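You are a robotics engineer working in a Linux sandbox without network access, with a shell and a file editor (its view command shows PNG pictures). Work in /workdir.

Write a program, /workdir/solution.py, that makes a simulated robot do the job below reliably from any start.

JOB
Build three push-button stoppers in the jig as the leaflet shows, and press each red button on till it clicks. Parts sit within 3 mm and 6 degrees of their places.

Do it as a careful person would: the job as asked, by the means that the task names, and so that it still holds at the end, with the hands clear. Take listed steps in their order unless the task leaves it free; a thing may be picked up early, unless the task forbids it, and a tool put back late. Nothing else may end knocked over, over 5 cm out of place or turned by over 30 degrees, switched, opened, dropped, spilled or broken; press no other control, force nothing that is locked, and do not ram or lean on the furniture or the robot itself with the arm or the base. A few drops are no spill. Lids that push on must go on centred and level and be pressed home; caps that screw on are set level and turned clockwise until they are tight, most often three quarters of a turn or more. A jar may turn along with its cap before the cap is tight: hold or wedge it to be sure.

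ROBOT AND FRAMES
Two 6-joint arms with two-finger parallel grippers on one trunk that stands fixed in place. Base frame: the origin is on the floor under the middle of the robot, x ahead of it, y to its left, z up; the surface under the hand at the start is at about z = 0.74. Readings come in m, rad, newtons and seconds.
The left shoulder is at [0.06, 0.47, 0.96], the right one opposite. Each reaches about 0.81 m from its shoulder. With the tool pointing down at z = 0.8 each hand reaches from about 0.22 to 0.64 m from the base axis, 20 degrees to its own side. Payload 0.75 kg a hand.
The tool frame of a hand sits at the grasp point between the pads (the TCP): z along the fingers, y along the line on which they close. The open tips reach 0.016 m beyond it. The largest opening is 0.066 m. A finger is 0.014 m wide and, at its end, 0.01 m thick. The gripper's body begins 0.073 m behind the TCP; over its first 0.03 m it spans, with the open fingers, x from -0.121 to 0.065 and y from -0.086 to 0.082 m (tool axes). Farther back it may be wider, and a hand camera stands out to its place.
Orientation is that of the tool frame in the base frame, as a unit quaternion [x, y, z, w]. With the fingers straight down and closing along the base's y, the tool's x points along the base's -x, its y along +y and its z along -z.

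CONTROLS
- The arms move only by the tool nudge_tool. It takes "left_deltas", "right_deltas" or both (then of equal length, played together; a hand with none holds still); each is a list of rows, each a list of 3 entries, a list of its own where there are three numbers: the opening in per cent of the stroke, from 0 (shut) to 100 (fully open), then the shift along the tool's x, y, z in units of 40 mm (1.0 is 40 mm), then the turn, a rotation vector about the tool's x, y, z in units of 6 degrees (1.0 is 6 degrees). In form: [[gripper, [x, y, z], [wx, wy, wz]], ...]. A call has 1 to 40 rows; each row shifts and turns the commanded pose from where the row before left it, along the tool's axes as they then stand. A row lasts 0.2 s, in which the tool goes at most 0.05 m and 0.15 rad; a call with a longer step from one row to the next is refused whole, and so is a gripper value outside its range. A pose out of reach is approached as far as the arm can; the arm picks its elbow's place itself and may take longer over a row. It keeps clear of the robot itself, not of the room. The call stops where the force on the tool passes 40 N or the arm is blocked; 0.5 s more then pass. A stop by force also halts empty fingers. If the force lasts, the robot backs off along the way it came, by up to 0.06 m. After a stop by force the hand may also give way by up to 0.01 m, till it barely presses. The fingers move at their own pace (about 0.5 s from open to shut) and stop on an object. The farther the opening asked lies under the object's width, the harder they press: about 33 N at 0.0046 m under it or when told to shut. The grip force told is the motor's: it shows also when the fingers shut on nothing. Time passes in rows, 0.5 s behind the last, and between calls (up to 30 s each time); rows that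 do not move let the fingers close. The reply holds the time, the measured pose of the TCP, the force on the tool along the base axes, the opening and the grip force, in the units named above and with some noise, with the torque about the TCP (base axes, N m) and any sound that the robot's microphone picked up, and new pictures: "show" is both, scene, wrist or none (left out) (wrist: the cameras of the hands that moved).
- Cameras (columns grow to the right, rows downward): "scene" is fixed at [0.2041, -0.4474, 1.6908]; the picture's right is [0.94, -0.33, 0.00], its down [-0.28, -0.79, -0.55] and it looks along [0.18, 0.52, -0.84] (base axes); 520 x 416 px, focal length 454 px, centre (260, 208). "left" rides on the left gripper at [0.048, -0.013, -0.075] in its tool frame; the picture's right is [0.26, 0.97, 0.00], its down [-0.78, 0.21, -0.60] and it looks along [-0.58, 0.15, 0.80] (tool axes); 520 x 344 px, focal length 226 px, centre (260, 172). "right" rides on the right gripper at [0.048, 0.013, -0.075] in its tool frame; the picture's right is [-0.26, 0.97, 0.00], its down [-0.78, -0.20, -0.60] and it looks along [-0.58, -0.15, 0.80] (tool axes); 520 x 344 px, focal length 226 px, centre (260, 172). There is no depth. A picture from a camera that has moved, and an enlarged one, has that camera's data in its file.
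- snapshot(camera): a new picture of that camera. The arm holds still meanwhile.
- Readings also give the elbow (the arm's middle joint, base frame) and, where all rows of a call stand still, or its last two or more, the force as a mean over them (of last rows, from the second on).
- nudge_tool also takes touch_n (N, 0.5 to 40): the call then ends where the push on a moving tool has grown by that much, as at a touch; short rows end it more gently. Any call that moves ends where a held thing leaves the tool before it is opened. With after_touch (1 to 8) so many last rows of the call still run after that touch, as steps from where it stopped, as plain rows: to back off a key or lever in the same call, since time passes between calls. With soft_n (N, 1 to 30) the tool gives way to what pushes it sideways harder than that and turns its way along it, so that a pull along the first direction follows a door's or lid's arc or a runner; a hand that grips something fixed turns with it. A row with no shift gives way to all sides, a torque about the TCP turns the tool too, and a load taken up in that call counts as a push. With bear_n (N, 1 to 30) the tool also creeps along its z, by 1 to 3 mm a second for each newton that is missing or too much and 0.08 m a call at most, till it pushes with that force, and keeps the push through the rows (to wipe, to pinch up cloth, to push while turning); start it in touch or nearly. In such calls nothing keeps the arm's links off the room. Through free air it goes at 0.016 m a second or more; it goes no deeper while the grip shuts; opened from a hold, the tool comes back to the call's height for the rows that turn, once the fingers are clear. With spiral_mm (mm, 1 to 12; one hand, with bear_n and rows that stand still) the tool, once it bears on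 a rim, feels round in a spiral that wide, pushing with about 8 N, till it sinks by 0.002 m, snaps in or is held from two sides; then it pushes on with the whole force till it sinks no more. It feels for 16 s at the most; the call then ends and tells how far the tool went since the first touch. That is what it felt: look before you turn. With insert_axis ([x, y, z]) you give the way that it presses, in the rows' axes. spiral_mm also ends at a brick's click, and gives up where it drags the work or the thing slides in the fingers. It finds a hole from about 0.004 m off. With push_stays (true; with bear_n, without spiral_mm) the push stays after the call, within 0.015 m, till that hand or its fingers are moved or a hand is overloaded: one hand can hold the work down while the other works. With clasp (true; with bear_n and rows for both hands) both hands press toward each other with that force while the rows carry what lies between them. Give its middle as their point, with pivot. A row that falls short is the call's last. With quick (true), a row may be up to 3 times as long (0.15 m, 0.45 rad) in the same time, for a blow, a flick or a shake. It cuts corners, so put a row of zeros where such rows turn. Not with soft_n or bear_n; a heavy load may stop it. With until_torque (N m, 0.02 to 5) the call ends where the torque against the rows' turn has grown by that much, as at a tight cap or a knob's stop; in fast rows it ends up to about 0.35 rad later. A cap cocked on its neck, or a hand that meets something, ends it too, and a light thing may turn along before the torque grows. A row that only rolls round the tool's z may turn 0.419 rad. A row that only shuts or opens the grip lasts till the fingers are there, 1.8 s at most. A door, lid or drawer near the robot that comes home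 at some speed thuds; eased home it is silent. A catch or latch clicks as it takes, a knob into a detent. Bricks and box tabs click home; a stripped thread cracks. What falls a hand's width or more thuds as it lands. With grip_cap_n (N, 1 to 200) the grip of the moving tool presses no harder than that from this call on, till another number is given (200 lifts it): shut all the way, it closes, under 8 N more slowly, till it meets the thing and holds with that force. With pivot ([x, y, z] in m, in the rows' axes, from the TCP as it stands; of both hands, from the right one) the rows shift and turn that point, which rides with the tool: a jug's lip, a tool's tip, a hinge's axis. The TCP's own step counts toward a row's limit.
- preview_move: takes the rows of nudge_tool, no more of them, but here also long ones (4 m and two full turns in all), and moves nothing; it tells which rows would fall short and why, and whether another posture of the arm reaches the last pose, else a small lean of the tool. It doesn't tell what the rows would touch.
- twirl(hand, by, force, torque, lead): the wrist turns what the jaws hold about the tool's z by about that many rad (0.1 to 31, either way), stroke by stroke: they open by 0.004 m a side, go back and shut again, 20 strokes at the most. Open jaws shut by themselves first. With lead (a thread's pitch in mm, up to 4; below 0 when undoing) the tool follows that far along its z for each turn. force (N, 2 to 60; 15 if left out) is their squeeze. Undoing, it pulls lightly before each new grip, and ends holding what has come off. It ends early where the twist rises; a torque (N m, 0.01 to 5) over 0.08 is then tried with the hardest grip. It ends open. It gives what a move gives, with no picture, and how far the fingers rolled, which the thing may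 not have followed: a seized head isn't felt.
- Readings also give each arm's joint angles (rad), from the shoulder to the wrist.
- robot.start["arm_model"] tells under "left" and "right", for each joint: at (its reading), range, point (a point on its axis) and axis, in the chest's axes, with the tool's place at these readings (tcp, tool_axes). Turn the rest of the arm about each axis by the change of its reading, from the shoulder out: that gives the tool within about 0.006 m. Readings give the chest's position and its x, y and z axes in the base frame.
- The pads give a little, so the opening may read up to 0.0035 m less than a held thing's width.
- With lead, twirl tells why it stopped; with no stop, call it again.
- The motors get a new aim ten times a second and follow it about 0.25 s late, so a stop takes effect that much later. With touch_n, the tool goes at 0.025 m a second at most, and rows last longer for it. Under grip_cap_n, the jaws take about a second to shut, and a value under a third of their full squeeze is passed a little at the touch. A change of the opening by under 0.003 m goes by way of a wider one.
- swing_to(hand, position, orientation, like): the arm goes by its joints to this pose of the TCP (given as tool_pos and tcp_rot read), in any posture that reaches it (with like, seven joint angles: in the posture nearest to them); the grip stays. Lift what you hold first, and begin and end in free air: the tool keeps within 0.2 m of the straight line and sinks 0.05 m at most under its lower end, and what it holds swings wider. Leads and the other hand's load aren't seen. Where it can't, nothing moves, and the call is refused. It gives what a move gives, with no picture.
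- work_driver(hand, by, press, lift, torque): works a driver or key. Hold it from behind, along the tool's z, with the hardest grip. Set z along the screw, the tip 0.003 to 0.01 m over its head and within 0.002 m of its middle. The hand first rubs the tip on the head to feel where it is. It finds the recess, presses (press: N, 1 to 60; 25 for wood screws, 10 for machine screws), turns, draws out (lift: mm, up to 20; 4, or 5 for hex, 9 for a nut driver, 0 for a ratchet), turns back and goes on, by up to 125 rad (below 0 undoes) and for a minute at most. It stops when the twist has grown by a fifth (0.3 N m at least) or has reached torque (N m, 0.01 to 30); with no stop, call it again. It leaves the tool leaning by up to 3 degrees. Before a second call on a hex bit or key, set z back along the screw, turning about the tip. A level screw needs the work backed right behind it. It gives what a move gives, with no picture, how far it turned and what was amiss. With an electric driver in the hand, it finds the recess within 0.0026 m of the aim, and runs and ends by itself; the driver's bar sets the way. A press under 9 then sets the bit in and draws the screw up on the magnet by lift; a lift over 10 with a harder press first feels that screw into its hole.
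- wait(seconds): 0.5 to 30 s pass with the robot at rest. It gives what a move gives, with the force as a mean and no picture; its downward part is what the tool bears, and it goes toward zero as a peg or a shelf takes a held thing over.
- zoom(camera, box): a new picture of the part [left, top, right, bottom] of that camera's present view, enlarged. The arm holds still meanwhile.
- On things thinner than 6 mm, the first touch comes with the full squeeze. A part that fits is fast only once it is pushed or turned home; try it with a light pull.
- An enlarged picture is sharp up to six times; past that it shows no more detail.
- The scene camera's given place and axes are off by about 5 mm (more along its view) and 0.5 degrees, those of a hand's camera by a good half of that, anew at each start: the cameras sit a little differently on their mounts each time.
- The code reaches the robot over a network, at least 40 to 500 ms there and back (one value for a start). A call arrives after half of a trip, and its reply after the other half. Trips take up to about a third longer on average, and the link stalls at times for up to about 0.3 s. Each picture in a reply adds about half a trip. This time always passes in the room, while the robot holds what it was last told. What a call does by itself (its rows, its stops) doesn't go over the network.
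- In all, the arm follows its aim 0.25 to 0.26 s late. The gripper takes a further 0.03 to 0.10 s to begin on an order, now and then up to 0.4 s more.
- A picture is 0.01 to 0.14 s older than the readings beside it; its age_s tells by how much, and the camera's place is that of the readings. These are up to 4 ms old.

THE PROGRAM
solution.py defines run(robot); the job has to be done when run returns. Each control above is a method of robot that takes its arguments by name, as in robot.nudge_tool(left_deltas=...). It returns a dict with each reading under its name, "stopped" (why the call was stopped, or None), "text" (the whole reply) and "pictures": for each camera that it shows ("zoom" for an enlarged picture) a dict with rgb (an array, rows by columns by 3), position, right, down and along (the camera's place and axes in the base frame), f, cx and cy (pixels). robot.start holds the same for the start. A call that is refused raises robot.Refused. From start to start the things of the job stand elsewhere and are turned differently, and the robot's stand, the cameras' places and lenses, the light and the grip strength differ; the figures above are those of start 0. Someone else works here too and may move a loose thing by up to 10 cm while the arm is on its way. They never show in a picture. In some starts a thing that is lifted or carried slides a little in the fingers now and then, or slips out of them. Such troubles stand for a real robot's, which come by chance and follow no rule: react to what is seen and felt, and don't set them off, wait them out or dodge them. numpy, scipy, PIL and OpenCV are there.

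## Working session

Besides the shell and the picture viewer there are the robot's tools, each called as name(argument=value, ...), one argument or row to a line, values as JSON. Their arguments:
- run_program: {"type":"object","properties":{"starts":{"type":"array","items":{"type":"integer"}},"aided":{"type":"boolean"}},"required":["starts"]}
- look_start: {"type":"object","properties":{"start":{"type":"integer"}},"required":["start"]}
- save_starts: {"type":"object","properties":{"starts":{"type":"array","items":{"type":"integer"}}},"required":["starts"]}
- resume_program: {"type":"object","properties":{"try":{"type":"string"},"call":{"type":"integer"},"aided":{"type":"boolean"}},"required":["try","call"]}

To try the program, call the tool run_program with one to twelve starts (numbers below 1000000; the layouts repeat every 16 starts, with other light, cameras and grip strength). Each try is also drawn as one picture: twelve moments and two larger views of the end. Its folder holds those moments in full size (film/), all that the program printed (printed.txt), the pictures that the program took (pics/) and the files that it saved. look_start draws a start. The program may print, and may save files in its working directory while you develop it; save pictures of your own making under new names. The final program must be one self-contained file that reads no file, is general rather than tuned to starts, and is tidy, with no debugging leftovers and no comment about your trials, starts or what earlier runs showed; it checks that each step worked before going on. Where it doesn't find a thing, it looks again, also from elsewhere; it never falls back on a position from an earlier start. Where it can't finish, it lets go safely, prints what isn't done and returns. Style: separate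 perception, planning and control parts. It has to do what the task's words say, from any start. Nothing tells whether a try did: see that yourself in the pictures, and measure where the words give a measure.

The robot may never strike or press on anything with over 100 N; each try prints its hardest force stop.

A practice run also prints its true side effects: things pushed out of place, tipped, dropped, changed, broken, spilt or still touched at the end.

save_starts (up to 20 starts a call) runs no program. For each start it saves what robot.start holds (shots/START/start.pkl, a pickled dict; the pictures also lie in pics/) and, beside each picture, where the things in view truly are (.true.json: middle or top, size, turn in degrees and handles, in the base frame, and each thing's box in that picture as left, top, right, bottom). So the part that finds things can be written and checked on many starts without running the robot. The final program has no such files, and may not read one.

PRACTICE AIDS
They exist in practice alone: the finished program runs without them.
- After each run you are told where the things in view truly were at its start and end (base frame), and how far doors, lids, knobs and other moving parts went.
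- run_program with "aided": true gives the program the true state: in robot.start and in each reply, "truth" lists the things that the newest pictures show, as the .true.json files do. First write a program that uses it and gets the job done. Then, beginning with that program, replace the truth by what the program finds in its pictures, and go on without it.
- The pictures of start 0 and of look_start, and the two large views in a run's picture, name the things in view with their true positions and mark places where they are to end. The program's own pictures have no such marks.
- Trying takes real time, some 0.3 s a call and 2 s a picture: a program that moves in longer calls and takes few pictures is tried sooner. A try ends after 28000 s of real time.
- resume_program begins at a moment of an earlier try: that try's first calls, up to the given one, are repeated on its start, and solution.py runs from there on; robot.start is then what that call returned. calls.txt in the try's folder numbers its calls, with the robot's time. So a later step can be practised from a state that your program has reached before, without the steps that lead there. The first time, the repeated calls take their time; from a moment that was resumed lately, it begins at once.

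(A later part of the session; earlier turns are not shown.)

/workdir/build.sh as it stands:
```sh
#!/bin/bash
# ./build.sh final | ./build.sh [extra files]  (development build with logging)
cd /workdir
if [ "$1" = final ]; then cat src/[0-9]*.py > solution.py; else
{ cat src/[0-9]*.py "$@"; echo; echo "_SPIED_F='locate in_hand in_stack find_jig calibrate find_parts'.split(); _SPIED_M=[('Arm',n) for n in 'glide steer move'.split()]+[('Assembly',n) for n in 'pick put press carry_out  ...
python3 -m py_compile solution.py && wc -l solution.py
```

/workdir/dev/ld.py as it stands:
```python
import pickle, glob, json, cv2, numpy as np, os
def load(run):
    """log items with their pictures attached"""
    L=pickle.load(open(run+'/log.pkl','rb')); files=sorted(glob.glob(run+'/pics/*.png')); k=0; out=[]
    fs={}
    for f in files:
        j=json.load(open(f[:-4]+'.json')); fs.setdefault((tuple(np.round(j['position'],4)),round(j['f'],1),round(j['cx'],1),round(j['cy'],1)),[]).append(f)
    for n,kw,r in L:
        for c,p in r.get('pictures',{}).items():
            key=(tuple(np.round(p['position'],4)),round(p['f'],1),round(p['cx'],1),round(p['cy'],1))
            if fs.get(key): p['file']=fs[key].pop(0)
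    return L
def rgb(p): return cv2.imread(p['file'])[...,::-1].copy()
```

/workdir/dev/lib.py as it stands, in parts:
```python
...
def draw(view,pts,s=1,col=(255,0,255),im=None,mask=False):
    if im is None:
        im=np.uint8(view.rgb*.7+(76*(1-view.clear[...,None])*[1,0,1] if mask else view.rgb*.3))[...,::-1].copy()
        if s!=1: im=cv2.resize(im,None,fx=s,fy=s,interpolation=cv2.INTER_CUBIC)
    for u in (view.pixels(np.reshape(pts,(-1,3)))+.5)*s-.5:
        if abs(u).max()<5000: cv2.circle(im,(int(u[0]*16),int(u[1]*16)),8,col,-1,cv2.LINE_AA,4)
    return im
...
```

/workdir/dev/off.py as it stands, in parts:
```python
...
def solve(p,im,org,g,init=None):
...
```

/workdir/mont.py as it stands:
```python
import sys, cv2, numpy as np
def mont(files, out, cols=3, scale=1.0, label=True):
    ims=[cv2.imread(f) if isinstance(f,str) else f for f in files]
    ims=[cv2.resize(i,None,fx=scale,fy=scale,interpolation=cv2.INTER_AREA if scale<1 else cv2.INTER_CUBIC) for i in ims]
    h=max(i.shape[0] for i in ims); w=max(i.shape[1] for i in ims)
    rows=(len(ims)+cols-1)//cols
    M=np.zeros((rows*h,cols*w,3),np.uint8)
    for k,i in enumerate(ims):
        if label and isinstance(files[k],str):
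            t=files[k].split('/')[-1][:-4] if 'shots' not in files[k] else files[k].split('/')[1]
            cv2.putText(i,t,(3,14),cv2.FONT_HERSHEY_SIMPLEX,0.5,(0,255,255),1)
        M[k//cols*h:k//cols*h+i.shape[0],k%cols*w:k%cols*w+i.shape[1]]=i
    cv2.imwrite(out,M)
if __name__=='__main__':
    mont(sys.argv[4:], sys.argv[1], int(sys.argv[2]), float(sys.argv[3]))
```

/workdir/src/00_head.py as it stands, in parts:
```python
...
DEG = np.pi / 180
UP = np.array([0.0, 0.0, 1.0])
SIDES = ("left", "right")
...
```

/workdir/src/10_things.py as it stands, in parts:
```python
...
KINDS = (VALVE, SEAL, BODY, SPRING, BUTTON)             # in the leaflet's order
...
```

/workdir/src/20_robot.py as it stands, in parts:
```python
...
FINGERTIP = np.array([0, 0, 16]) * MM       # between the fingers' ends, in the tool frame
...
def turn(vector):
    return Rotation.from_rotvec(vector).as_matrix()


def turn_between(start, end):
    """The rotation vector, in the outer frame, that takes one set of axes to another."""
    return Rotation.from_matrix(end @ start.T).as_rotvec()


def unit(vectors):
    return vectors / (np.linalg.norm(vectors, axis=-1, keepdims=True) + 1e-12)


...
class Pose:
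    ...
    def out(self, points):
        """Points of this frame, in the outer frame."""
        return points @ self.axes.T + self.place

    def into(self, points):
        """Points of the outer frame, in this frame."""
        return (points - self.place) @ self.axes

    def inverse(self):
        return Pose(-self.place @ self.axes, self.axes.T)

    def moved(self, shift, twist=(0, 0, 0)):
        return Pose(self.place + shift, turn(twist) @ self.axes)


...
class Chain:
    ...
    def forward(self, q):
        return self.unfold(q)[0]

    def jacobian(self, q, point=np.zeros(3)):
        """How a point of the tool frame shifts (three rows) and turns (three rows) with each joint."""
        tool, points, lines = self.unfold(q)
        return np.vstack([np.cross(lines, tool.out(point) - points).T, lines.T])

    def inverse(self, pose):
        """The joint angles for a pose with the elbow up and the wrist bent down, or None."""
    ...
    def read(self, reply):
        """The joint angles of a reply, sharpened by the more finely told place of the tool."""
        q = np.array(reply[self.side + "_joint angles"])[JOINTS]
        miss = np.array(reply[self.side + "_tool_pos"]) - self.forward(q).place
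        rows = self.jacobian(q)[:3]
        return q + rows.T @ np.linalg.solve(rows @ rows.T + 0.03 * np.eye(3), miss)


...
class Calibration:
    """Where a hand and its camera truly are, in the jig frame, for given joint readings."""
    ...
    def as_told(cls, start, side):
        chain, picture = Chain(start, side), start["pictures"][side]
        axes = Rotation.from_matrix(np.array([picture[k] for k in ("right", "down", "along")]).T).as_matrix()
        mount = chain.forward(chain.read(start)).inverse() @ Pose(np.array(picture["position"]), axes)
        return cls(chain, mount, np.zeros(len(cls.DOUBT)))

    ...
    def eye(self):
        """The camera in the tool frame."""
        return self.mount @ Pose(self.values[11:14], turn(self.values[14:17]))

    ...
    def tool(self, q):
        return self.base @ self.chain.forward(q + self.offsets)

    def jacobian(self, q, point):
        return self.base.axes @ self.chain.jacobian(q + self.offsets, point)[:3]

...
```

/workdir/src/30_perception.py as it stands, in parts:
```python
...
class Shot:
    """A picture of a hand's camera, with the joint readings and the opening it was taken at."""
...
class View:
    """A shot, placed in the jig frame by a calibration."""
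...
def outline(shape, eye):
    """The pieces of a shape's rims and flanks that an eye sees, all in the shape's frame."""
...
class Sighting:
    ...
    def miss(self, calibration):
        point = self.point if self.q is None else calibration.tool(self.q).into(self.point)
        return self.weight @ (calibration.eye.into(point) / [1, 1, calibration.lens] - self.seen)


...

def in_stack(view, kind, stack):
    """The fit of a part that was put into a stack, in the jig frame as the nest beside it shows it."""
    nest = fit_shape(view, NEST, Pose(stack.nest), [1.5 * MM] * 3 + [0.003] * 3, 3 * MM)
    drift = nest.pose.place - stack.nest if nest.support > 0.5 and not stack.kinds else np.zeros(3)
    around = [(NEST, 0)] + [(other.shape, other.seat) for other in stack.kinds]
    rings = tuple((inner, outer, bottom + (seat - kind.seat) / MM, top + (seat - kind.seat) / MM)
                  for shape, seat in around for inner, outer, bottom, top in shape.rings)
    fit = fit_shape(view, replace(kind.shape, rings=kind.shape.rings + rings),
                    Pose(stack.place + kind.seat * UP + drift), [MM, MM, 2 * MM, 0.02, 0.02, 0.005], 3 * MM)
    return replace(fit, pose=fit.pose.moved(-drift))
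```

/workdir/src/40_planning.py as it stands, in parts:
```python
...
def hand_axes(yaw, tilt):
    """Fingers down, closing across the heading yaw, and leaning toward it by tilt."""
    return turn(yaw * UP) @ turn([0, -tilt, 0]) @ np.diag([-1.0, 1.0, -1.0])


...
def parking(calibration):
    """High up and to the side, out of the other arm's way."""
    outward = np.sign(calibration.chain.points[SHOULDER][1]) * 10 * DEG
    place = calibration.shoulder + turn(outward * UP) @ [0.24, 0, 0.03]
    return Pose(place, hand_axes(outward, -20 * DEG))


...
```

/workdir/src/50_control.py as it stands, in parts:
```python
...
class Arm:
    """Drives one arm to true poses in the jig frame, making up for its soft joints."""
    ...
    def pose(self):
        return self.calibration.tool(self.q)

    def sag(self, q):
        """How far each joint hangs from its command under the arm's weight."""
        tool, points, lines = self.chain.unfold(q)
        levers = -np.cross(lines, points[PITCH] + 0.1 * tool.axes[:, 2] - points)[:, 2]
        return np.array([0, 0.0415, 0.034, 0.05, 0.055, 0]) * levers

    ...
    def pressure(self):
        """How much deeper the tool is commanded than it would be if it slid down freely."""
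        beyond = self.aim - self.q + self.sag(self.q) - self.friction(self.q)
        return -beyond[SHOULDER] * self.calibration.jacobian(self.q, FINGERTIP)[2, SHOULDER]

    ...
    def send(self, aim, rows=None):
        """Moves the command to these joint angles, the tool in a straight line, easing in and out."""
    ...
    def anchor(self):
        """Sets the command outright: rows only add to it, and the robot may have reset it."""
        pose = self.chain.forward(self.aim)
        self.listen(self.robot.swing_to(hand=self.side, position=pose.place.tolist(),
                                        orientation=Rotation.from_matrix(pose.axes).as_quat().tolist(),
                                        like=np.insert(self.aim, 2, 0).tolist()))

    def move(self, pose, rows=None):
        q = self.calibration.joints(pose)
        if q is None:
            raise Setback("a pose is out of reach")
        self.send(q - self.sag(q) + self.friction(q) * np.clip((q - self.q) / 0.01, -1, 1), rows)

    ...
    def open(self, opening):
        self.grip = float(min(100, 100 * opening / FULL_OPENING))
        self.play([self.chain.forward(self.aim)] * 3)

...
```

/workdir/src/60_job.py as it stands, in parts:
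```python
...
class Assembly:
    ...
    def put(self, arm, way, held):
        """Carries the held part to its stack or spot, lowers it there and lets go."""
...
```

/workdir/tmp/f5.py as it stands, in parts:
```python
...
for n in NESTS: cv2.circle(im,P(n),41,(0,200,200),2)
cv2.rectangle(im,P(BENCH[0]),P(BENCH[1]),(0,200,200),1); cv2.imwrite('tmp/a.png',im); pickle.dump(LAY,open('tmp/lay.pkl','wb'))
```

```bash
cd /workdir; wc -l src/*; cat >> dev/lib.py <<'E'
KN={k.name:k for k in KINDS}
class Run:
    def __init__(s,run):
        s.dir=run; s.L=load(run); s.E=pickle.load(open(run+'/events.pkl','rb')); s.cal={x:Calibration.as_told(s.L[0][2],x) if 'rgb' in s.L[0][2]['pictures'].get(x,{}) or True else None for x in SIDES}
    def un(s,x):
        if isinstance(x,tuple) and len(x) and isinstance(x[0],str):
            t=x[0]
            if t=='Pose': return Pose(x[1],x[2])
            if t=='Kind': return KN[x[1]]
            if t=='Shot':
                p=dict(next(iter(s.L[x[1]][2]['pictures'].values()))); p['rgb']=rgb(p); p['call']=x[1]; p['truth']=s.L[x[1]][2].get('truth'); return Shot(p,x[2],x[3])
            if t=='Cal': return replace(s.cal[x[1]],values=x[2])
            if t=='View': v=View(s.un(x[1]),replace(s.cal[x[2]],values=x[3])); v.cal=replace(s.cal[x[2]],values=x[3]); return v
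            if t=='Arm': return x
            return globals()[t](**{k:s.un(v) for k,v in x[1].items()})
        if isinstance(x,list): return [s.un(v) for v in x]
        return x
    def ev(s,name): return [e for e in s.E if e['name']==name]
    def clock(s,c):
        while 'clock' not in s.L[min(c,len(s.L)-1)][2]: c-=1
        return s.L[min(c,len(s.L)-1)][2]['clock']
    def track(s,e,within):
        """positions of the steered point during event e"""
        o=[]
        for x in s.ev('steer'):
            if within['call']<=x['call']<within['end']:
                a=x['args'][0]; c=replace(s.cal[a[1]],values=a[4]); A=Arm.__new__(Arm); A.calibration=c; A.chain=c.chain; A.q=a[2]; A.aim=a[3]; p=c.tool(a[2]).out(x['args'][1]); o.append(np.r_[(p-x['args'][2])[:2],p[2],A.pressure(),x['args'][3]]*1e3)
        return np.array(o)
def shown(v,shape,pose,size=(520,344)):
    return cv2.resize(draw(v,pose.out(outline(shape,pose.into(v.eye.place))[:,::2]),col=(0,255,0)),size)
E
cat > tmp/e1.py <<'E'
exec(open('dev/lib.py').read())
R=Run(sys.argv[1])
for e in R.E:
    if e['name'] in ('study_nests','survey','pick','put','press','recover'): print(e['name'],e['call'],e['end']-e['call'],round(R.clock(e['end']-1)-R.clock(e['call']-1)),e.get('err',''),end=' | ')
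print()
for side in SIDES:
    e=[e for e in R.ev('calibrate') if e['out'][1]==side][-1]; c=R.un(e['out']); S=R.un(e['args'][1]); print(side,c.values*1e3); print(np.array([np.linalg.norm(x.miss(c)) for x in S]))
E
python3 tmp/e1.py runs/022_start0
```

```text
   25 src/00_head.py
  108 src/10_things.py
  188 src/20_robot.py
  357 src/30_perception.py
  181 src/40_planning.py
  128 src/50_control.py
  216 src/60_job.py
 1203 total
study_nests 8 12 41  | study_nests 24 12 39  | survey 36 29 45  | pick 65 17 34  | put 82 24 24  | pick 108 16 20  | put 124 28 27  | pick 154 16 20  | put 170 26 26  | pick 198 14 21  | put 212 23 23  | pick 237 12 17  | put 249 23 22  | pick 274 14 19  | put 288 21 23  | pick 311 14 19  | put 325 21 20  | pick 349 15 20  | put 364 115 109 Setback('a body does not go into its place') | recover 479 33 54  | survey 483 29 50  | pick 513 16 21  | put 529 99 95 Setback('a body does not go into its place') | recover 628 33 54  | survey 632 29 50  | recover 661 33 63  | survey 665 29 47  | pick 695 3 6 Setback('a body is not where it was') | recover 698 33 50  | survey 702 29 46  | pick 732 3 6 Setback('a body is not where it was') | 
left [-438.42  -37.35   -1.4     2.27   -0.03   -0.64    3.54   -8.18   -5.61   20.7     2.81   -1.25    2.23   -2.35   -4.32   -2.23   -1.2     3.05]
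[0.93 1.27 0.28 0.24 1.01 0.75 1.1  0.84 0.4  0.3  0.28 0.6  1.25 0.76 0.74]
right [-434.47  -40.07   -2.29   -0.28   -0.02  -12.38   -1.09   -4.25   24.25   19.21   49.93    0.82    1.12   -2.15   -0.3    -1.28   -0.65    6.09]
[0.76 0.53 0.81 0.85 0.48 1.36 0.34 0.6  0.75 0.34 0.34 1.12 0.98 0.24]
```

View /workdir/runs/022_start0/film.png

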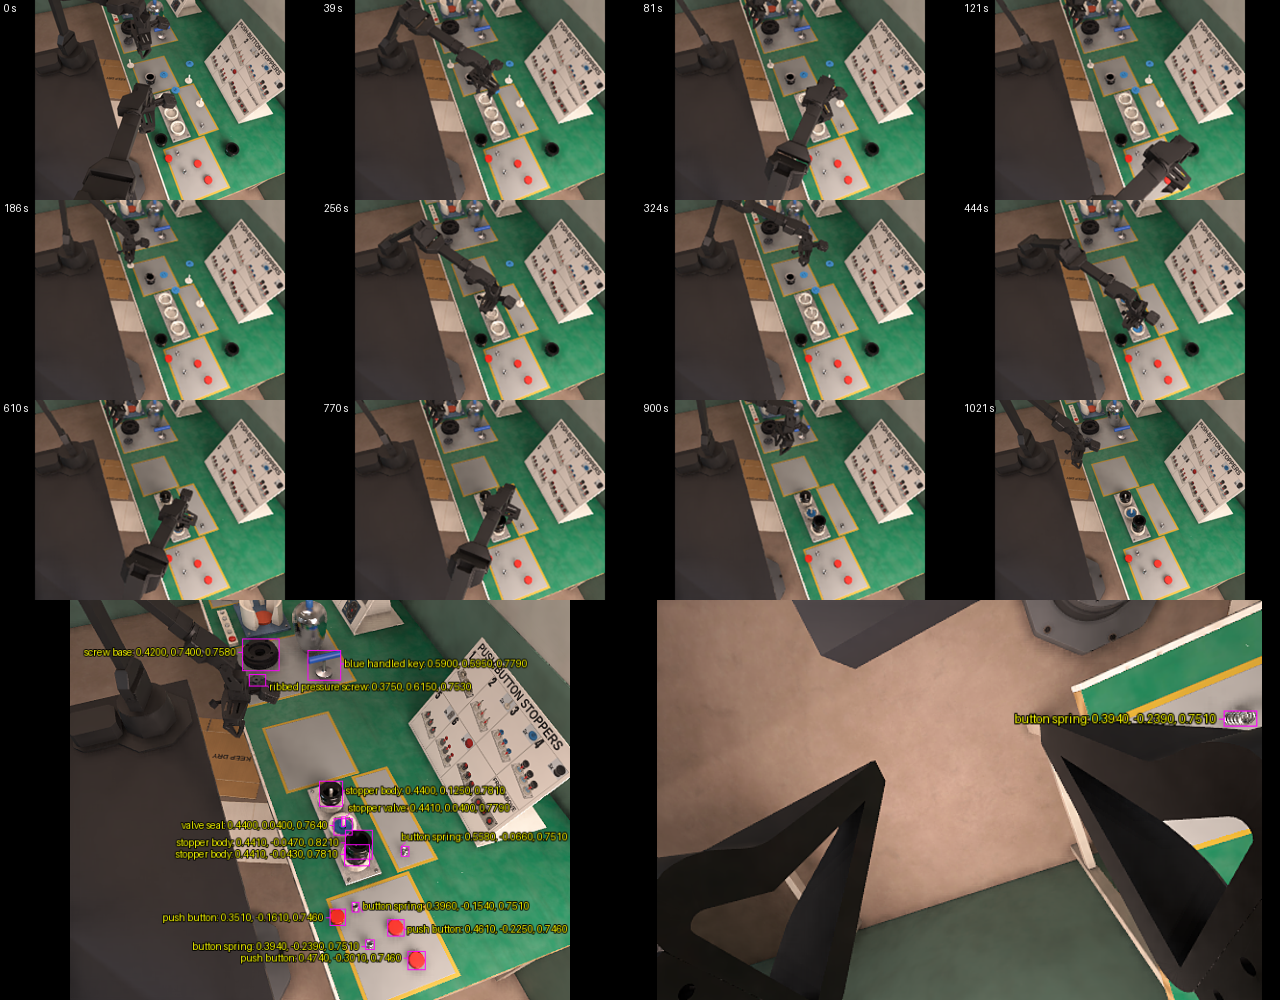

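```bash
cd /workdir; cat > tmp/e2.py <<'E'
exec(open('dev/lib.py').read())
np.set_printoptions(precision=1,linewidth=250)
R=Run(sys.argv[1]); N=int(sys.argv[2])
for e in R.ev('put')[:N]:
    w=R.un(e['args'][2]); T=R.track(None,e)[:30]; print(w.part.kind.name,w.side,'tilt',round(np.degrees(np.arcsin(-w.put.axes[2,0]))),'held',R.un(e['args'][3]).place*1e3); print(T[:,:4].T)
E
python3 tmp/e2.py runs/022_start0 8
cat > tmp/e3.py <<'E'
exec(open('dev/lib.py').read())
R=Run(sys.argv[1]); I=[]; np.set_printoptions(precision=1)
for e in R.E:
    if e['name'] in sys.argv[2].split(','):
        a=R.un(e['args']); o=R.un(e['out']); v,k=a[:2]
        if len(sys.argv)>3 and k.name not in sys.argv[3].split(','): continue
        if e['name']=='in_hand': im=shown(v,k.shape,v.tool@o.pose); t=f"{(o.pose.place-a[2].place)*1e3} {np.degrees(turn_between(a[2].axes,o.pose.axes))[1]:.1f} s{o.support:.2f} v{o.seen:.2f}"
        if e['name']=='in_stack': im=shown(v,k.shape,o.pose); t=f"{(o.pose.place-a[2].place-k.seat*UP)*1e3} s{o.support:.2f} v{o.seen:.2f}"
        if e['name']=='locate': im=shown(v,k.shape,Pose(a[2] if o is None else o)); t='None' if o is None else f"{(o-a[2])*1e3}"
        cv2.putText(im,f"{e['call']} {t}",(5,335),0,.6,(0,255,255),2); I.append(im)
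mont(I[:24],'tmp/a.png',4 if len(I)<17 else 6,.9 if len(I)<17 else .62)
E
python3 tmp/e3.py runs/022_start0 in_hand
```

```text
valve left tilt 0 held [ 2.   0.1 39.3]
[[-1.  -2.6 -1.3 -0.1  1.3 -2.5 -1.9 -1.2 -0.7 -0.3 -0.2  0.1  1.6  1.6  1.3  1.2  0.   0.1 -0. ]
 [ 0.7  2.  -0.4 -1.  -2.1  1.9  0.4  0.2  0.3  0.1 -0.  -0.2 -1.7 -1.7 -1.3 -1.1  0.2  0.2  0.3]
 [37.7 35.5 34.7 32.7 32.6 27.2 26.3 25.6 23.1 21.  19.7 16.8 16.9 16.8 16.5 16.  14.6 14.6 14.5]
 [ 1.2 -2.1 -1.  -0.9  1.1 -2.3 -2.2 -1.9 -2.8 -2.8 -2.4 -3.7 -2.1 -0.4  1.4  2.5  2.5  3.2  4. ]]
valve left tilt 5 held [ 2.5  0.1 36.8]
[[-0.6 -0.6  0.7  1.5 -0.5 -2.4 -0.1  0.7  1.2  2.1  0.8 -1.3  0.2 -0.5  0.   0.3  0.7  0.9  0.4  0.3  0.3  0.8  1. ]
 [ 1.1  1.5 -0.7 -1.6  1.1  2.9  1.  -0.2 -0.7 -1.5 -0.9  2.6  1.1  1.4  0.1 -0.2 -0.8 -0.8 -0.7 -0.6 -0.6 -1.1 -1.2]
 [38.2 35.9 36.  35.3 31.7 26.4 26.8 27.  26.  26.1 25.5 20.7 20.8 17.2 14.7 14.8 14.7 14.7 14.6 14.6 14.5 14.5 14.4]
 [ 0.7 -2.4 -0.3  0.9  0.2 -3.1 -2.  -0.7 -0.8  0.1  1.  -1.6  0.5 -1.2 -2.1 -1.3 -0.4  0.6  0.2  1.1  1.8  2.7  3.8]]
valve left tilt 28 held [13.3  0.1 36.4]
[[ 0.2 -0.6  0.4 -0.3  0.4  0.3  0.4 -0.4  0.1 -0.2  1.4  1.   0.9  0.5  0.7  0.8  0.3  0.3  0.3  0.5  0.6]
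 [ 0.3  1.2  0.4  0.7 -0.2 -0.7  0.6  1.2  0.7  1.4 -0.9 -1.  -0.5 -0.1 -0.3 -0.5 -0.2 -0.2 -0.3 -0.5 -0.6]
 [38.8 35.6 35.  32.5 32.2 31.1 26.9 23.5 23.5 19.4 19.4 17.4 16.4 15.1 15.1 15.1 15.  15.  15.  14.9 14.9]
 [ 0.7 -3.3 -1.8 -2.  -0.5  0.4 -2.  -4.3 -2.  -3.9 -2.9 -3.4 -2.6 -2.3 -1.4 -0.6 -0.   1.   1.9  2.8  3.6]]
seal left tilt 0 held [ 1.6  0.1 19. ]
[[-0.5 -2.2 -1.1 -1.5  1.2 -0.9 -1.2  2.1  0.4  0.4  1.7 -0.5 -1.2 -1.5 -0.  -0.  -0.   0. ]
 [ 0.4  2.4  0.6  1.2 -1.4  0.8  1.1 -2.1  0.5  0.4 -0.9  0.4  0.9  1.5  0.1  0.   0.  -0.1]
 [70.3 69.  65.9 62.9 61.6 59.6 56.1 55.  47.7 45.8 43.5 37.4 32.9 27.  27.1 27.1 26.8 26.6]
 [ 0.9 -1.4 -0.9 -3.7 -2.4 -1.4 -1.9  0.5 -2.9 -0.8  1.5 -0.6 -1.  -4.3 -3.5 -2.5 -1.9 -1. ]]
seal left tilt 0 held [ 2.8  0.1 19.2]
[[ 0.5  1.   1.  -2.2 -1.3 -0.8  0.4  0.9  1.7 -1.6 -1.6  2.8  0.7  0.6 -2.  -1.9  0.7 -0.3]
 [ 1.   0.  -0.6  2.   1.7  0.  -0.7 -0.8 -1.4  1.4  1.4 -2.8 -1.  -0.1  0.5  0.3 -0.6  1. ]
 [72.5 71.6 71.2 66.5 64.8 61.4 61.4 60.9 60.7 57.9 54.1 52.7 48.5 46.1 39.9 35.7 31.8 26.6]
 [ 0.2 -0.8  1.1 -1.7 -1.3 -2.8 -1.5 -0.9 -0.  -1.8 -1.7  0.6  0.7  2.3  0.1 -0.1  0.1 -1.2]]
seal left tilt 15 held [ 4.3  0.1 19.6]
[[-0.2 -0.2  0.9  1.1 -0.5 -0.9  0.5 -0.4  0.2  0.5 -1.4  1.2  0.5  0.5 -0.2 -0.6]
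 [ 0.3  0.  -1.1 -0.7  1.4  1.6 -0.3  0.1 -1.2 -1.6  2.  -0.7 -0.3  0.7  1.8  1.8]
 [72.5 69.9 70.1 69.2 63.7 60.7 55.6 56.6 55.7 53.7 44.8 41.4 36.8 35.2 27.8 26.7]
 [-4.  -3.6 -1.6 -0.9 -5.1 -6.1 -7.9 -4.1 -1.6  2.6 -2.6 -5.7 -2.   0.9 -2.7 -2.4]]
body left tilt 0 held [ 0.4  0.2 37.7]
[[-1.1 -1.1 -0.9  1.   0.6 -0.3 -0.4 -0.3 -0.1  0.9 -0.4  0.3 -0.4 -1.8 -0.   1. ]
 [ 0.4  0.7  0.6 -0.9 -1.3  0.4  0.6  0.6  0.  -0.9 -0.4 -1.4  0.5  0.8 -0.5 -1.3]
 [64.8 62.2 61.2 60.3 58.7 55.5 55.  52.8 52.  48.7 43.2 40.6 36.4 30.9 27.4 26.7]
 [ 0.7 -2.9 -1.9 -0.7 -0.3 -1.4  0.1 -0.3  0.1  0.7 -0.9  0.7  0.5 -1.  -0.5  2.2]]
body right tilt 10 held [ 7.  -0.2 36.3]
[[ -1.1  -0.3  -0.3  -0.8  -0.7   0.8   1.2  -0.2  -0.3  -0.1   0.1   0.5   0.7   0.5  -0.    0.   -0.3  -0.3   0.5   1.7   1.7   1.6  -0.2   0.    0.9  -2.2  -1.2   0.9   1.7   1.1]
 [ -0.6   0.3   0.   -0.4  -0.3   1.1   2.   -0.3  -1.   -0.9  -0.7  -0.2   0.3   0.2   0.    0.1  -0.5  -0.3   0.8   1.8   1.8   1.8   0.5   0.7   1.4  -0.   -0.3   1.5   2.4   2. ]
 [ 63.5  62.3  61.3  57.5  55.2  55.4  54.5  52.   48.3  44.2  40.1  36.4  32.1  28.9  26.5  26.3  31.2  31.9  32.2  32.4  32.3  32.2  26.8  26.7  26.4  33.3  33.7  34.3  34.5  34.1]
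 [ -1.3  -1.5  -0.3  -2.1  -2.3  -0.8   0.6   0.4   0.8   0.9   0.8   1.2   0.7   1.7   3.4   5.9 -20.2 -15.2 -10.7  -6.6  -2.7   1.2  -0.3   2.6   5.  -17.6 -12.9  -8.2  -4.1  -0.6]]
```

View /workdir/tmp/a.png

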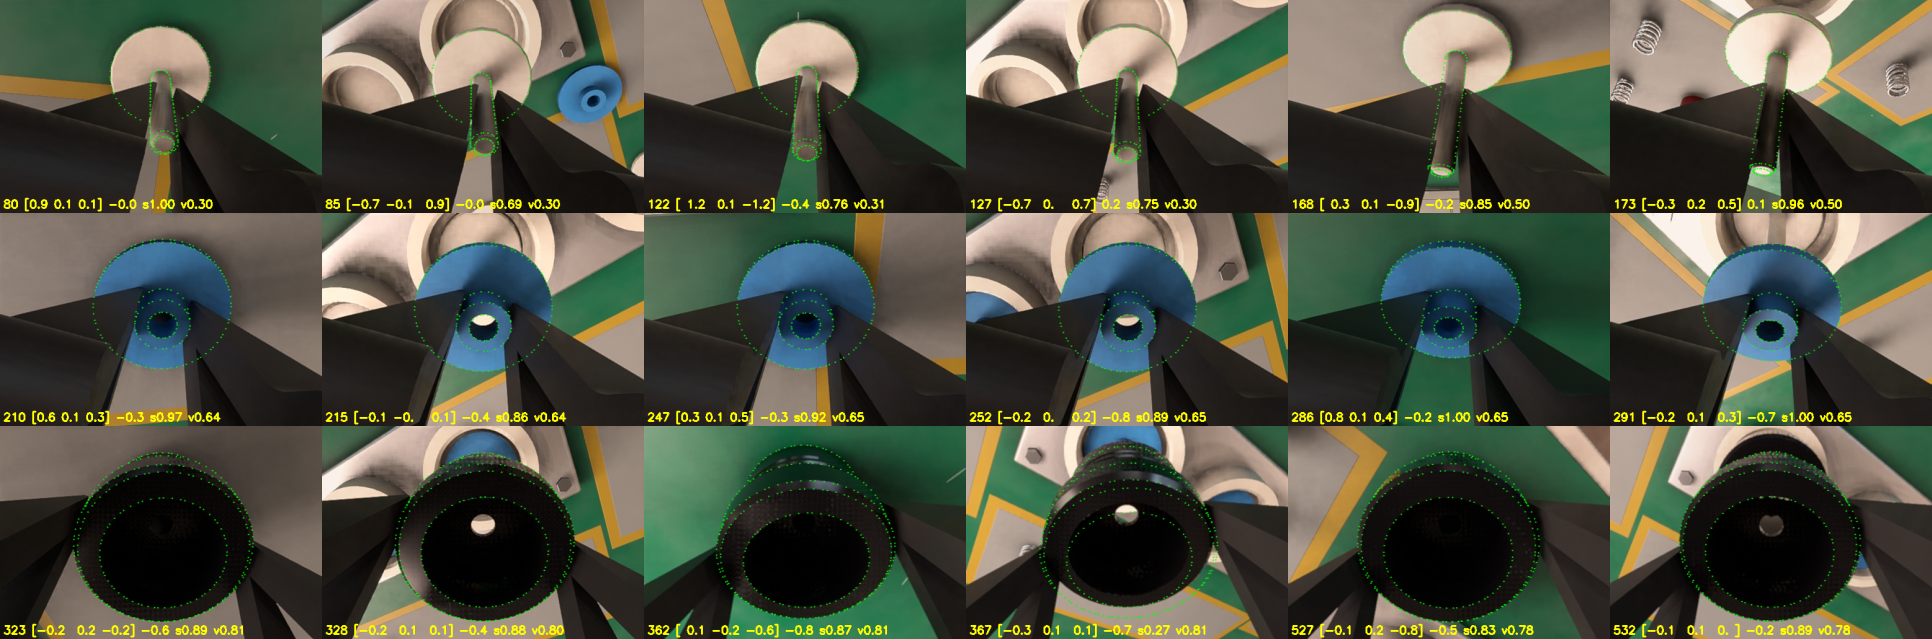

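```bash
cd /workdir; cat > tmp/e4.py <<'E'
exec(open('dev/lib.py').read())
np.set_printoptions(precision=1,linewidth=250)
R=Run(sys.argv[1])
for k in map(int,sys.argv[2:]):
    e=R.ev('put')[k]; S=[x['args'][0] for x in R.ev('steer') if e['call']<=x['call']<e['end']][:18]; c=replace(R.cal[S[0][1]],values=S[0][4]); A=Arm.__new__(Arm); A.chain=c.chain
    Q=np.array([s[2] for s in S]); M=np.array([s[3]+A.sag(s[2]) for s in S]); print(k,Q[0].round(2).tolist(),'J',(c.jacobian(Q[0],FINGERTIP)[:,[0,1,2,4]]).round(2).tolist())
    for j in (0,1,2,4): print('  cmd',j,(M[:,j]-Q[0,j])*1e3); print('  q  ',j,(Q[:,j]-Q[0,j])*1e3)
E
python3 tmp/e4.py runs/022_start0 0 1 4
```

```text
0 [0.74, 0.71, 1.31, 0.01, 1.1, -0.01] J [[-0.35, -0.12, -0.25, -0.16], [-0.38, 0.11, 0.23, 0.15], [-0.0, -0.51, -0.27, -0.0]]
  cmd 0 [-1.7 -1.5 -1.9 -5.1 -5.  -5.  -2.8 -5.4 -4.9 -2.5 -1.8 -1.9 -1.6 -2.  -2.  -2.6 -1.8 -1. ]
  q   0 [ 0.   0.1  0.1 -0.4 -0.5 -0.5 -0.4 -0.6 -0.6 -0.8 -0.8 -0.9 -0.7 -0.7 -1.8 -2.  -2.2 -2.2]
  cmd 1 [16.6 14.2 18.1 22.  26.  29.8 31.7 33.7 37.6 41.5 45.4 49.3 52.6 56.1 59.4 62.3 64.7 66.6]
  q   1 [ 0.   4.   5.7  9.4  9.5 19.9 21.7 23.  28.7 32.5 35.6 42.2 42.2 42.4 42.2 43.1 45.5 46. ]
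  cmd 2 [-1.1 -0.1 -0.  -0.  -0.  -0.1 -0.1 -0.1 -0.1 -0.2 -0.2 -0.2 -0.2 -0.2 -0.2 -0.2 -0.2 -0.2]
  q   2 [ 0.   0.8  0.3  0.7  1.   1.1  1.1  1.1 -0.3 -0.  -1.  -3.  -3.4 -3.4 -2.  -1.8 -0.8 -1.7]
  cmd 4 [  8.1   1.8  -9.9 -14.8 -16.1 -12.9 -22.8 -28.9 -34.9 -40.2 -44.1 -47.6 -49.6 -46.3 -42.8 -40.3 -37.9 -39.9]
  q   4 [  0.    4.2  -7.  -16.  -23.8  -9.4 -16.8 -20.5 -24.1 -29.8 -31.6 -35.4 -43.2 -43.3 -43.6 -43.9 -40.  -39.3]
1 [0.85, 0.87, 1.02, 0.01, 1.15, -0.0] J [[-0.43, -0.11, -0.2, -0.14], [-0.38, 0.12, 0.23, 0.16], [-0.0, -0.57, -0.3, -0.02]]
  cmd 0 [1.5 2.  3.9 0.8 0.7 3.3 1.9 4.2 3.4 3.6 4.3 0.6 5.  5.2 5.1 2.6 2.8 2.2]
  q   0 [0.  0.4 0.4 0.4 0.5 1.  0.3 0.5 0.5 0.3 0.5 0.7 0.6 1.2 1.9 1.9 2.  1.9]
  cmd 1 [16.9 15.2 19.  22.5 25.8 29.5 31.6 33.5 35.2 36.9 38.4 41.8 45.6 49.3 52.9 54.7 56.5 58.1]
  q   1 [ 0.   3.8  4.   5.4  9.8 19.4 19.4 19.1 21.1 21.1 21.1 29.  29.2 35.9 41.  41.4 41.5 41.4]
  cmd 2 [ 2.8 -0.   0.   0.  -0.  -0.1 -0.1 -0.1 -0.1 -0.  -0.1 -0.1 -0.1 -0.2 -0.2 -0.1 -0.1 -0.1]
  q   2 [0.  0.2 0.4 0.6 3.6 2.7 2.  2.5 2.1 2.  3.8 4.3 4.2 3.5 2.4 1.4 1.8 2. ]
  cmd 4 [  1.9  -4.1 -11.1 -11.   -7.8 -13.9 -26.  -29.6 -29.3 -27.2 -21.5 -21.1 -32.1 -37.1 -44.  -45.7 -46.2 -44.7]
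  q   4 [  0.   -1.8 -12.7 -19.2 -12.8  -8.1 -19.8 -26.2 -30.  -35.1 -32.2 -22.3 -31.4 -33.  -41.7 -42.2 -46.  -46.7]
4 [0.74, 0.7, 1.28, 0.0, 1.14, -0.01] J [[-0.35, -0.11, -0.25, -0.16], [-0.38, 0.1, 0.23, 0.15], [-0.0, -0.51, -0.28, -0.0]]
  cmd 0 [ 1.4  5.   5.   3.6  2.2  4.8 -2.5 -0.2  2.   3.   2.1  1.7  0.3 -0.2  5.  -2.8 -2.8  0.8]
  q   0 [0.  0.5 1.6 2.  2.2 1.6 1.8 2.  1.8 2.  2.2 1.7 1.8 2.1 2.  2.2 0.5 0.4]
  cmd 1 [14.7 14.3 18.2 22.  25.9 29.7 32.2 34.7 36.7 38.6 46.3 54.1 61.8 69.5 77.3 84.9 92.7 99.4]
  q   1 [ 0.   1.4  1.8 11.  14.  20.8 20.7 22.  22.3 27.6 35.2 38.5 46.  50.7 62.7 70.7 78.1 87.3]
  cmd 2 [ 4.9  0.   0.  -0.1 -0.1 -0.1 -0.1 -0.1 -0.1 -0.2 -0.2 -0.1 -0.2 -0.3 -0.4 -0.4 -0.4 -0.5]
  q   2 [ 0.   0.5  1.3  1.5  1.9  1.6  1.4  1.   1.2  1.5  1.4 -0.1  1.1  1.2  1.1  1.5  1.4  3.4]
  cmd 4 [  2.9  -0.5  -0.9  -0.3 -11.8 -20.7 -24.3 -23.8 -21.7 -16.8 -28.8 -40.8 -35.  -37.6 -42.2 -53.8 -64.9 -68.2]
  q   4 [  0.   -6.4  -9.7   2.4  -4.2 -15.4 -21.5 -23.5 -28.6 -13.5 -18.8 -46.8 -41.9 -42.7 -41.8 -49.9 -67.3 -70.4]
```

```bash
cd /workdir; cat > dev/x_steps.py <<'E'


def main(rb):
    A={s:Arm(rb,s) for s in SIDES}; out=[]
    for a in A.values(): a.anchor(); a.move(parking(a.calibration))
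    rng=np.random.default_rng(int(abs(rb.start['left_tool_pos'][0])*1e4)); pt=np.array([.002,0,.03])
    def cart(a,d,rows=1):
        a.send(a.chain.inverse(a.chain.forward(a.aim).moved(d)),rows)
    def lin(a,d,rows=1):
        J=a.chain.jacobian(a.aim); a.send(a.aim+np.linalg.solve(J,np.r_[d,0,0,0]),rows)
    def s_plain(a,e,k): lin(a,-.002*UP)
    def s_plain3(a,e,k): lin(a,-.002*UP,3)
    def s_int(a,e,k): lin(a,-.002*UP+.3*e)
    def st(a,e,k,g,rows=1,gw=0):
        J=a.calibration.jacobian(a.q,pt)[:,[0,1,4]]; aim=a.aim.copy(); fb=np.linalg.solve(J,e)
        if k==0: aim[2]=(a.q-a.sag(a.q))[2]
        aim[[1,4]]+=(np.linalg.solve(J,-.002*UP)+g*fb)[1:]; aim[0]+=gw*fb[0]; a.send(aim,rows)
    S=dict(plain=s_plain,plain3=s_plain3,int=s_int,st0=lambda a,e,k:st(a,e,k,0),st25=lambda a,e,k:st(a,e,k,.25,1,.5),st25r3=lambda a,e,k:st(a,e,k,.25,3,.5))
    for side,a in A.items():
        sg=1 if side=='left' else -1
        for r,tilt in ((.47,0),(.61,15)):
            for name,f in S.items():
                h=-sg*rng.uniform(.6,1.); P=a.calibration.shoulder*[1,1,0]+turn(h*UP)@[r+rng.uniform(-.03,.03),0,0]; ax=hand_axes(h,tilt*DEG)
                over=lambda z:Pose(P+z*UP-ax@pt,ax)
                a.move(over(.11).moved(rng.uniform(-.04,.04,3)*[1,1,0]-.04*unit(P-a.calibration.shoulder)*[1,1,0])); a.move(over(.11)); a.move(over(.082),rows=5); T=[]
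                for k in range(10):
                    p=a.pose.out(pt); T.append(np.r_[turn(-h*UP)@(p-P),a.q,a.aim+a.sag(a.q)])
                    if k<9: f(a,(P-p)*[1,1,0],k)
                out.append((side,r,name,np.array(T)))
        a.move(over(.12)); a.move(parking(a.calibration))
    _pk.dump(out,open('x.pkl','wb'))
E
./build.sh dev/x_steps.py
```

```text
1289 solution.py
```

run_program(
  starts=[0,1,2,3],
)

```text
start 0: the program ran to its end; ended at 368 s after 296 calls; force stops 0; side effects: none; picture: runs/023_start0/film.png
truly, at the start (base frame, m): stopper valve middle [0.337, 0.426, 0.765], turned 36.0 degrees; valve seal middle [0.517, 0.176, 0.746], turned -111.0 degrees; stopper body middle [0.41, 0.278, 0.76], turned 9.0 degrees; button spring middle [0.396, -0.154, 0.751], turned -143.0 degrees; stopper valve middle [0.608, 0.211, 0.765], turned -72.0 degrees; valve seal middle [0.664, 0.324, 0.746], turned 94.0 degrees; stopper body middle [0.345, -0.078, 0.76], turned -3.0 degrees; button spring middle [0.558, -0.066, 0.751], turned 16.0 degrees; stopper valve middle [0.603, 0.054, 0.765], turned 33.0 degrees; valve seal middle [0.494, 0.297, 0.746], turned -173.0 degrees; stopper body middle [0.623, -0.222, 0.76], turned 177.0 degrees; button spring middle [0.394, -0.239, 0.751], turned -16.0 degrees; push button middle [0.351, -0.161, 0.746], turned -99.0 degrees; push button middle [0.461, -0.225, 0.746], turned 172.0 degrees; push button middle [0.474, -0.301, 0.746], turned -73.0 degrees
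truly, at the end (base frame, m): stopper valve middle [0.337, 0.426, 0.765], turned 36.0 degrees; valve seal middle [0.517, 0.176, 0.746], turned -111.0 degrees; stopper body middle [0.41, 0.278, 0.76], turned 9.0 degrees; button spring middle [0.396, -0.154, 0.751], turned -143.0 degrees; stopper valve middle [0.608, 0.211, 0.765], turned -72.0 degrees; valve seal middle [0.664, 0.324, 0.746], turned 94.0 degrees; stopper body middle [0.345, -0.078, 0.76], turned -3.0 degrees; button spring middle [0.558, -0.066, 0.751], turned 16.0 degrees; stopper valve middle [0.603, 0.054, 0.765], turned 33.0 degrees; valve seal middle [0.494, 0.297, 0.746], turned -173.0 degrees; stopper body middle [0.623, -0.222, 0.76], turned 177.0 degrees; button spring middle [0.394, -0.239, 0.751], turned -16.0 degrees; push button middle [0.351, -0.161, 0.746], turned -99.0 degrees; push button middle [0.461, -0.225, 0.746], turned 172.0 degrees; push button middle [0.474, -0.301, 0.746], turned -73.0 degrees; ribbed pressure screw middle [0.375, 0.615, 0.753], turned -90.0 degrees
calls 297 real 321 cpu 3

start 1: the program ran to its end; ended at 373 s after 296 calls; force stops 0; side effects: none; picture: runs/023_start1/film.png
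truly, at the start (base frame, m): stopper valve middle [0.479, 0.325, 0.765], turned 140.0 degrees; valve seal middle [0.503, 0.127, 0.746], turned 171.0 degrees; stopper body middle [0.311, 0.159, 0.76], turned -26.0 degrees; button spring middle [0.465, -0.046, 0.751], turned -4.0 degrees; stopper valve middle [0.499, 0.039, 0.765], turned -38.0 degrees; valve seal middle [0.421, 0.18, 0.746], turned -168.0 degrees; stopper body middle [0.499, -0.131, 0.76], turned 119.0 degrees; button spring middle [0.281, -0.117, 0.751], turned -113.0 degrees; stopper valve middle [0.574, 0.068, 0.765], turned 108.0 degrees; valve seal middle [0.332, 0.31, 0.746], turned -133.0 degrees; stopper body middle [0.528, -0.382, 0.76], turned -159.0 degrees; button spring middle [0.271, -0.347, 0.751], turned -24.0 degrees; push button middle [0.452, -0.289, 0.746], turned -95.0 degrees; push button middle [0.4, -0.426, 0.746], turned 117.0 degrees; push button middle [0.335, -0.307, 0.746], turned -124.0 degrees; blue handled key middle [0.54, 0.495, 0.779], turned 0.0 degrees
truly, at the end (base frame, m): stopper valve middle [0.479, 0.325, 0.765], turned 140.0 degrees; valve seal middle [0.503, 0.127, 0.746], turned 171.0 degrees; stopper body middle [0.311, 0.159, 0.76], turned -26.0 degrees; button spring middle [0.465, -0.046, 0.751], turned -4.0 degrees; stopper valve middle [0.499, 0.039, 0.765], turned -38.0 degrees; valve seal middle [0.421, 0.18, 0.746], turned -168.0 degrees; stopper body middle [0.499, -0.131, 0.76], turned 119.0 degrees; stopper valve middle [0.574, 0.068, 0.765], turned 108.0 degrees; valve seal middle [0.332, 0.31, 0.746], turned -133.0 degrees; stopper body middle [0.528, -0.382, 0.76], turned -159.0 degrees; button spring middle [0.271, -0.347, 0.751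], turned -24.0 degrees; push button middle [0.452, -0.289, 0.746], turned -95.0 degrees; push button middle [0.4, -0.426, 0.746], turned 117.0 degrees; push button middle [0.335, -0.307, 0.746], turned -124.0 degrees; ribbed pressure screw middle [0.325, 0.515, 0.753], turned -90.0 degrees; screw base middle [0.37, 0.64, 0.758], turned -90.0 degrees
calls 297 real 332 cpu 3

start 2: the program ran to its end; ended at 447 s after 296 calls; force stops 0; side effects: none; picture: runs/023_start2/film.png
truly, at the start (base frame, m): stopper valve middle [0.524, 0.384, 0.765], turned 162.0 degrees; valve seal middle [0.27, 0.181, 0.746], turned 91.0 degrees; stopper body middle [0.462, 0.1, 0.76], turned -16.0 degrees; button spring middle [0.362, -0.147, 0.751], turned 171.0 degrees; stopper valve middle [0.433, 0.347, 0.765], turned 12.0 degrees; valve seal middle [0.344, 0.503, 0.746], turned -147.0 degrees; stopper body middle [0.482, 0.007, 0.76], turned -139.0 degrees; button spring middle [0.471, -0.223, 0.751], turned -115.0 degrees; stopper valve middle [0.532, 0.224, 0.765], turned 70.0 degrees; valve seal middle [0.433, 0.267, 0.746], turned -107.0 degrees; stopper body middle [0.467, -0.129, 0.76], turned -145.0 degrees; button spring middle [0.377, -0.198, 0.751], turned 103.0 degrees; push button middle [0.298, -0.2, 0.746], turned 42.0 degrees; push button middle [0.243, 0.072, 0.746], turned 39.0 degrees; push button middle [0.248, -0.301, 0.746], turned 79.0 degrees
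truly, at the end (base frame, m): stopper valve middle [0.524, 0.384, 0.765], turned 162.0 degrees; valve seal middle [0.27, 0.181, 0.746], turned 91.0 degrees; stopper body middle [0.462, 0.1, 0.76], turned -16.0 degrees; stopper valve middle [0.433, 0.347, 0.765], turned 12.0 degrees; valve seal middle [0.344, 0.503, 0.746], turned -147.0 degrees; stopper body middle [0.482, 0.007, 0.76], turned -139.0 degrees; stopper valve middle [0.532, 0.224, 0.765], turned 70.0 degrees; valve seal middle [0.433, 0.267, 0.746], turned -107.0 degrees; stopper body middle [0.467, -0.129, 0.76], turned -145.0 degrees; push button middle [0.298, -0.2, 0.746], turned 42.0 degrees; push button middle [0.243, 0.072, 0.746], turned 39.0 degrees; push button middle [0.248, -0.301, 0.746], turned 79.0 degrees; ribbed pressure screw middle [0.275, 0.665, 0.753], turned -90.0 degrees; blue handled key middle [0.49, 0.645, 0.779], turned 0.0 degrees; screw base middle [0.32, 0.79, 0.758], turned -90.0 degrees; silvered liner middle [0.49, 0.78, 0.829], turned 90.0 degrees
calls 297 real 373 cpu 3

start 3: the program ran to its end; ended at 453 s after 296 calls; force stops 0; side effects: none; picture: runs/023_start3/film.png
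truly, at the start (base frame, m): stopper valve middle [0.268, 0.215, 0.765], turned 121.0 degrees; valve seal middle [0.328, 0.319, 0.746], turned 58.0 degrees; stopper body middle [0.5, 0.028, 0.76], turned 75.0 degrees; button spring middle [0.294, -0.188, 0.751], turned 165.0 degrees; stopper valve middle [0.613, 0.359, 0.765], turned 157.0 degrees; valve seal middle [0.491, 0.178, 0.746], turned 65.0 degrees; stopper body middle [0.442, -0.154, 0.76], turned -104.0 degrees; button spring middle [0.444, -0.236, 0.751], turned 160.0 degrees; stopper valve middle [0.336, 0.476, 0.765], turned 36.0 degrees; valve seal middle [0.413, 0.247, 0.746], turned 101.0 degrees; stopper body middle [0.316, 0.123, 0.76], turned 111.0 degrees; button spring middle [0.261, -0.078, 0.751], turned 163.0 degrees; push button middle [0.569, -0.127, 0.746], turned -152.0 degrees; push button middle [0.299, 0.039, 0.746], turned 120.0 degrees; push button middle [0.367, -0.243, 0.746], turned 77.0 degrees
truly, at the end (base frame, m): stopper valve middle [0.268, 0.215, 0.765], turned 121.0 degrees; valve seal middle [0.328, 0.319, 0.746], turned 58.0 degrees; stopper body middle [0.489, -0.053, 0.76], turned 71.0 degrees; button spring middle [0.294, -0.188, 0.751], turned 165.0 degrees; stopper valve middle [0.613, 0.359, 0.765], turned 157.0 degrees; valve seal middle [0.491, 0.178, 0.746], turned 65.0 degrees; stopper body middle [0.442, -0.154, 0.76], turned -104.0 degrees; button spring middle [0.444, -0.236, 0.751], turned 160.0 degrees; stopper valve middle [0.336, 0.476, 0.765], turned 36.0 degrees; valve seal middle [0.413, 0.247, 0.746], turned 101.0 degrees; stopper body middle [0.316, 0.123, 0.76], turned 111.0 degrees; button spring middle [0.261, -0.078, 0.751], turned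 163.0 degrees; push button middle [0.569, -0.127, 0.746], turned -152.0 degrees; push button middle [0.299, 0.039, 0.746], turned 120.0 degrees; push button middle [0.367, -0.243, 0.746], turned 77.0 degrees; ribbed pressure screw middle [0.325, 0.615, 0.753], turned -90.0 degrees
calls 297 real 376 cpu 3
```

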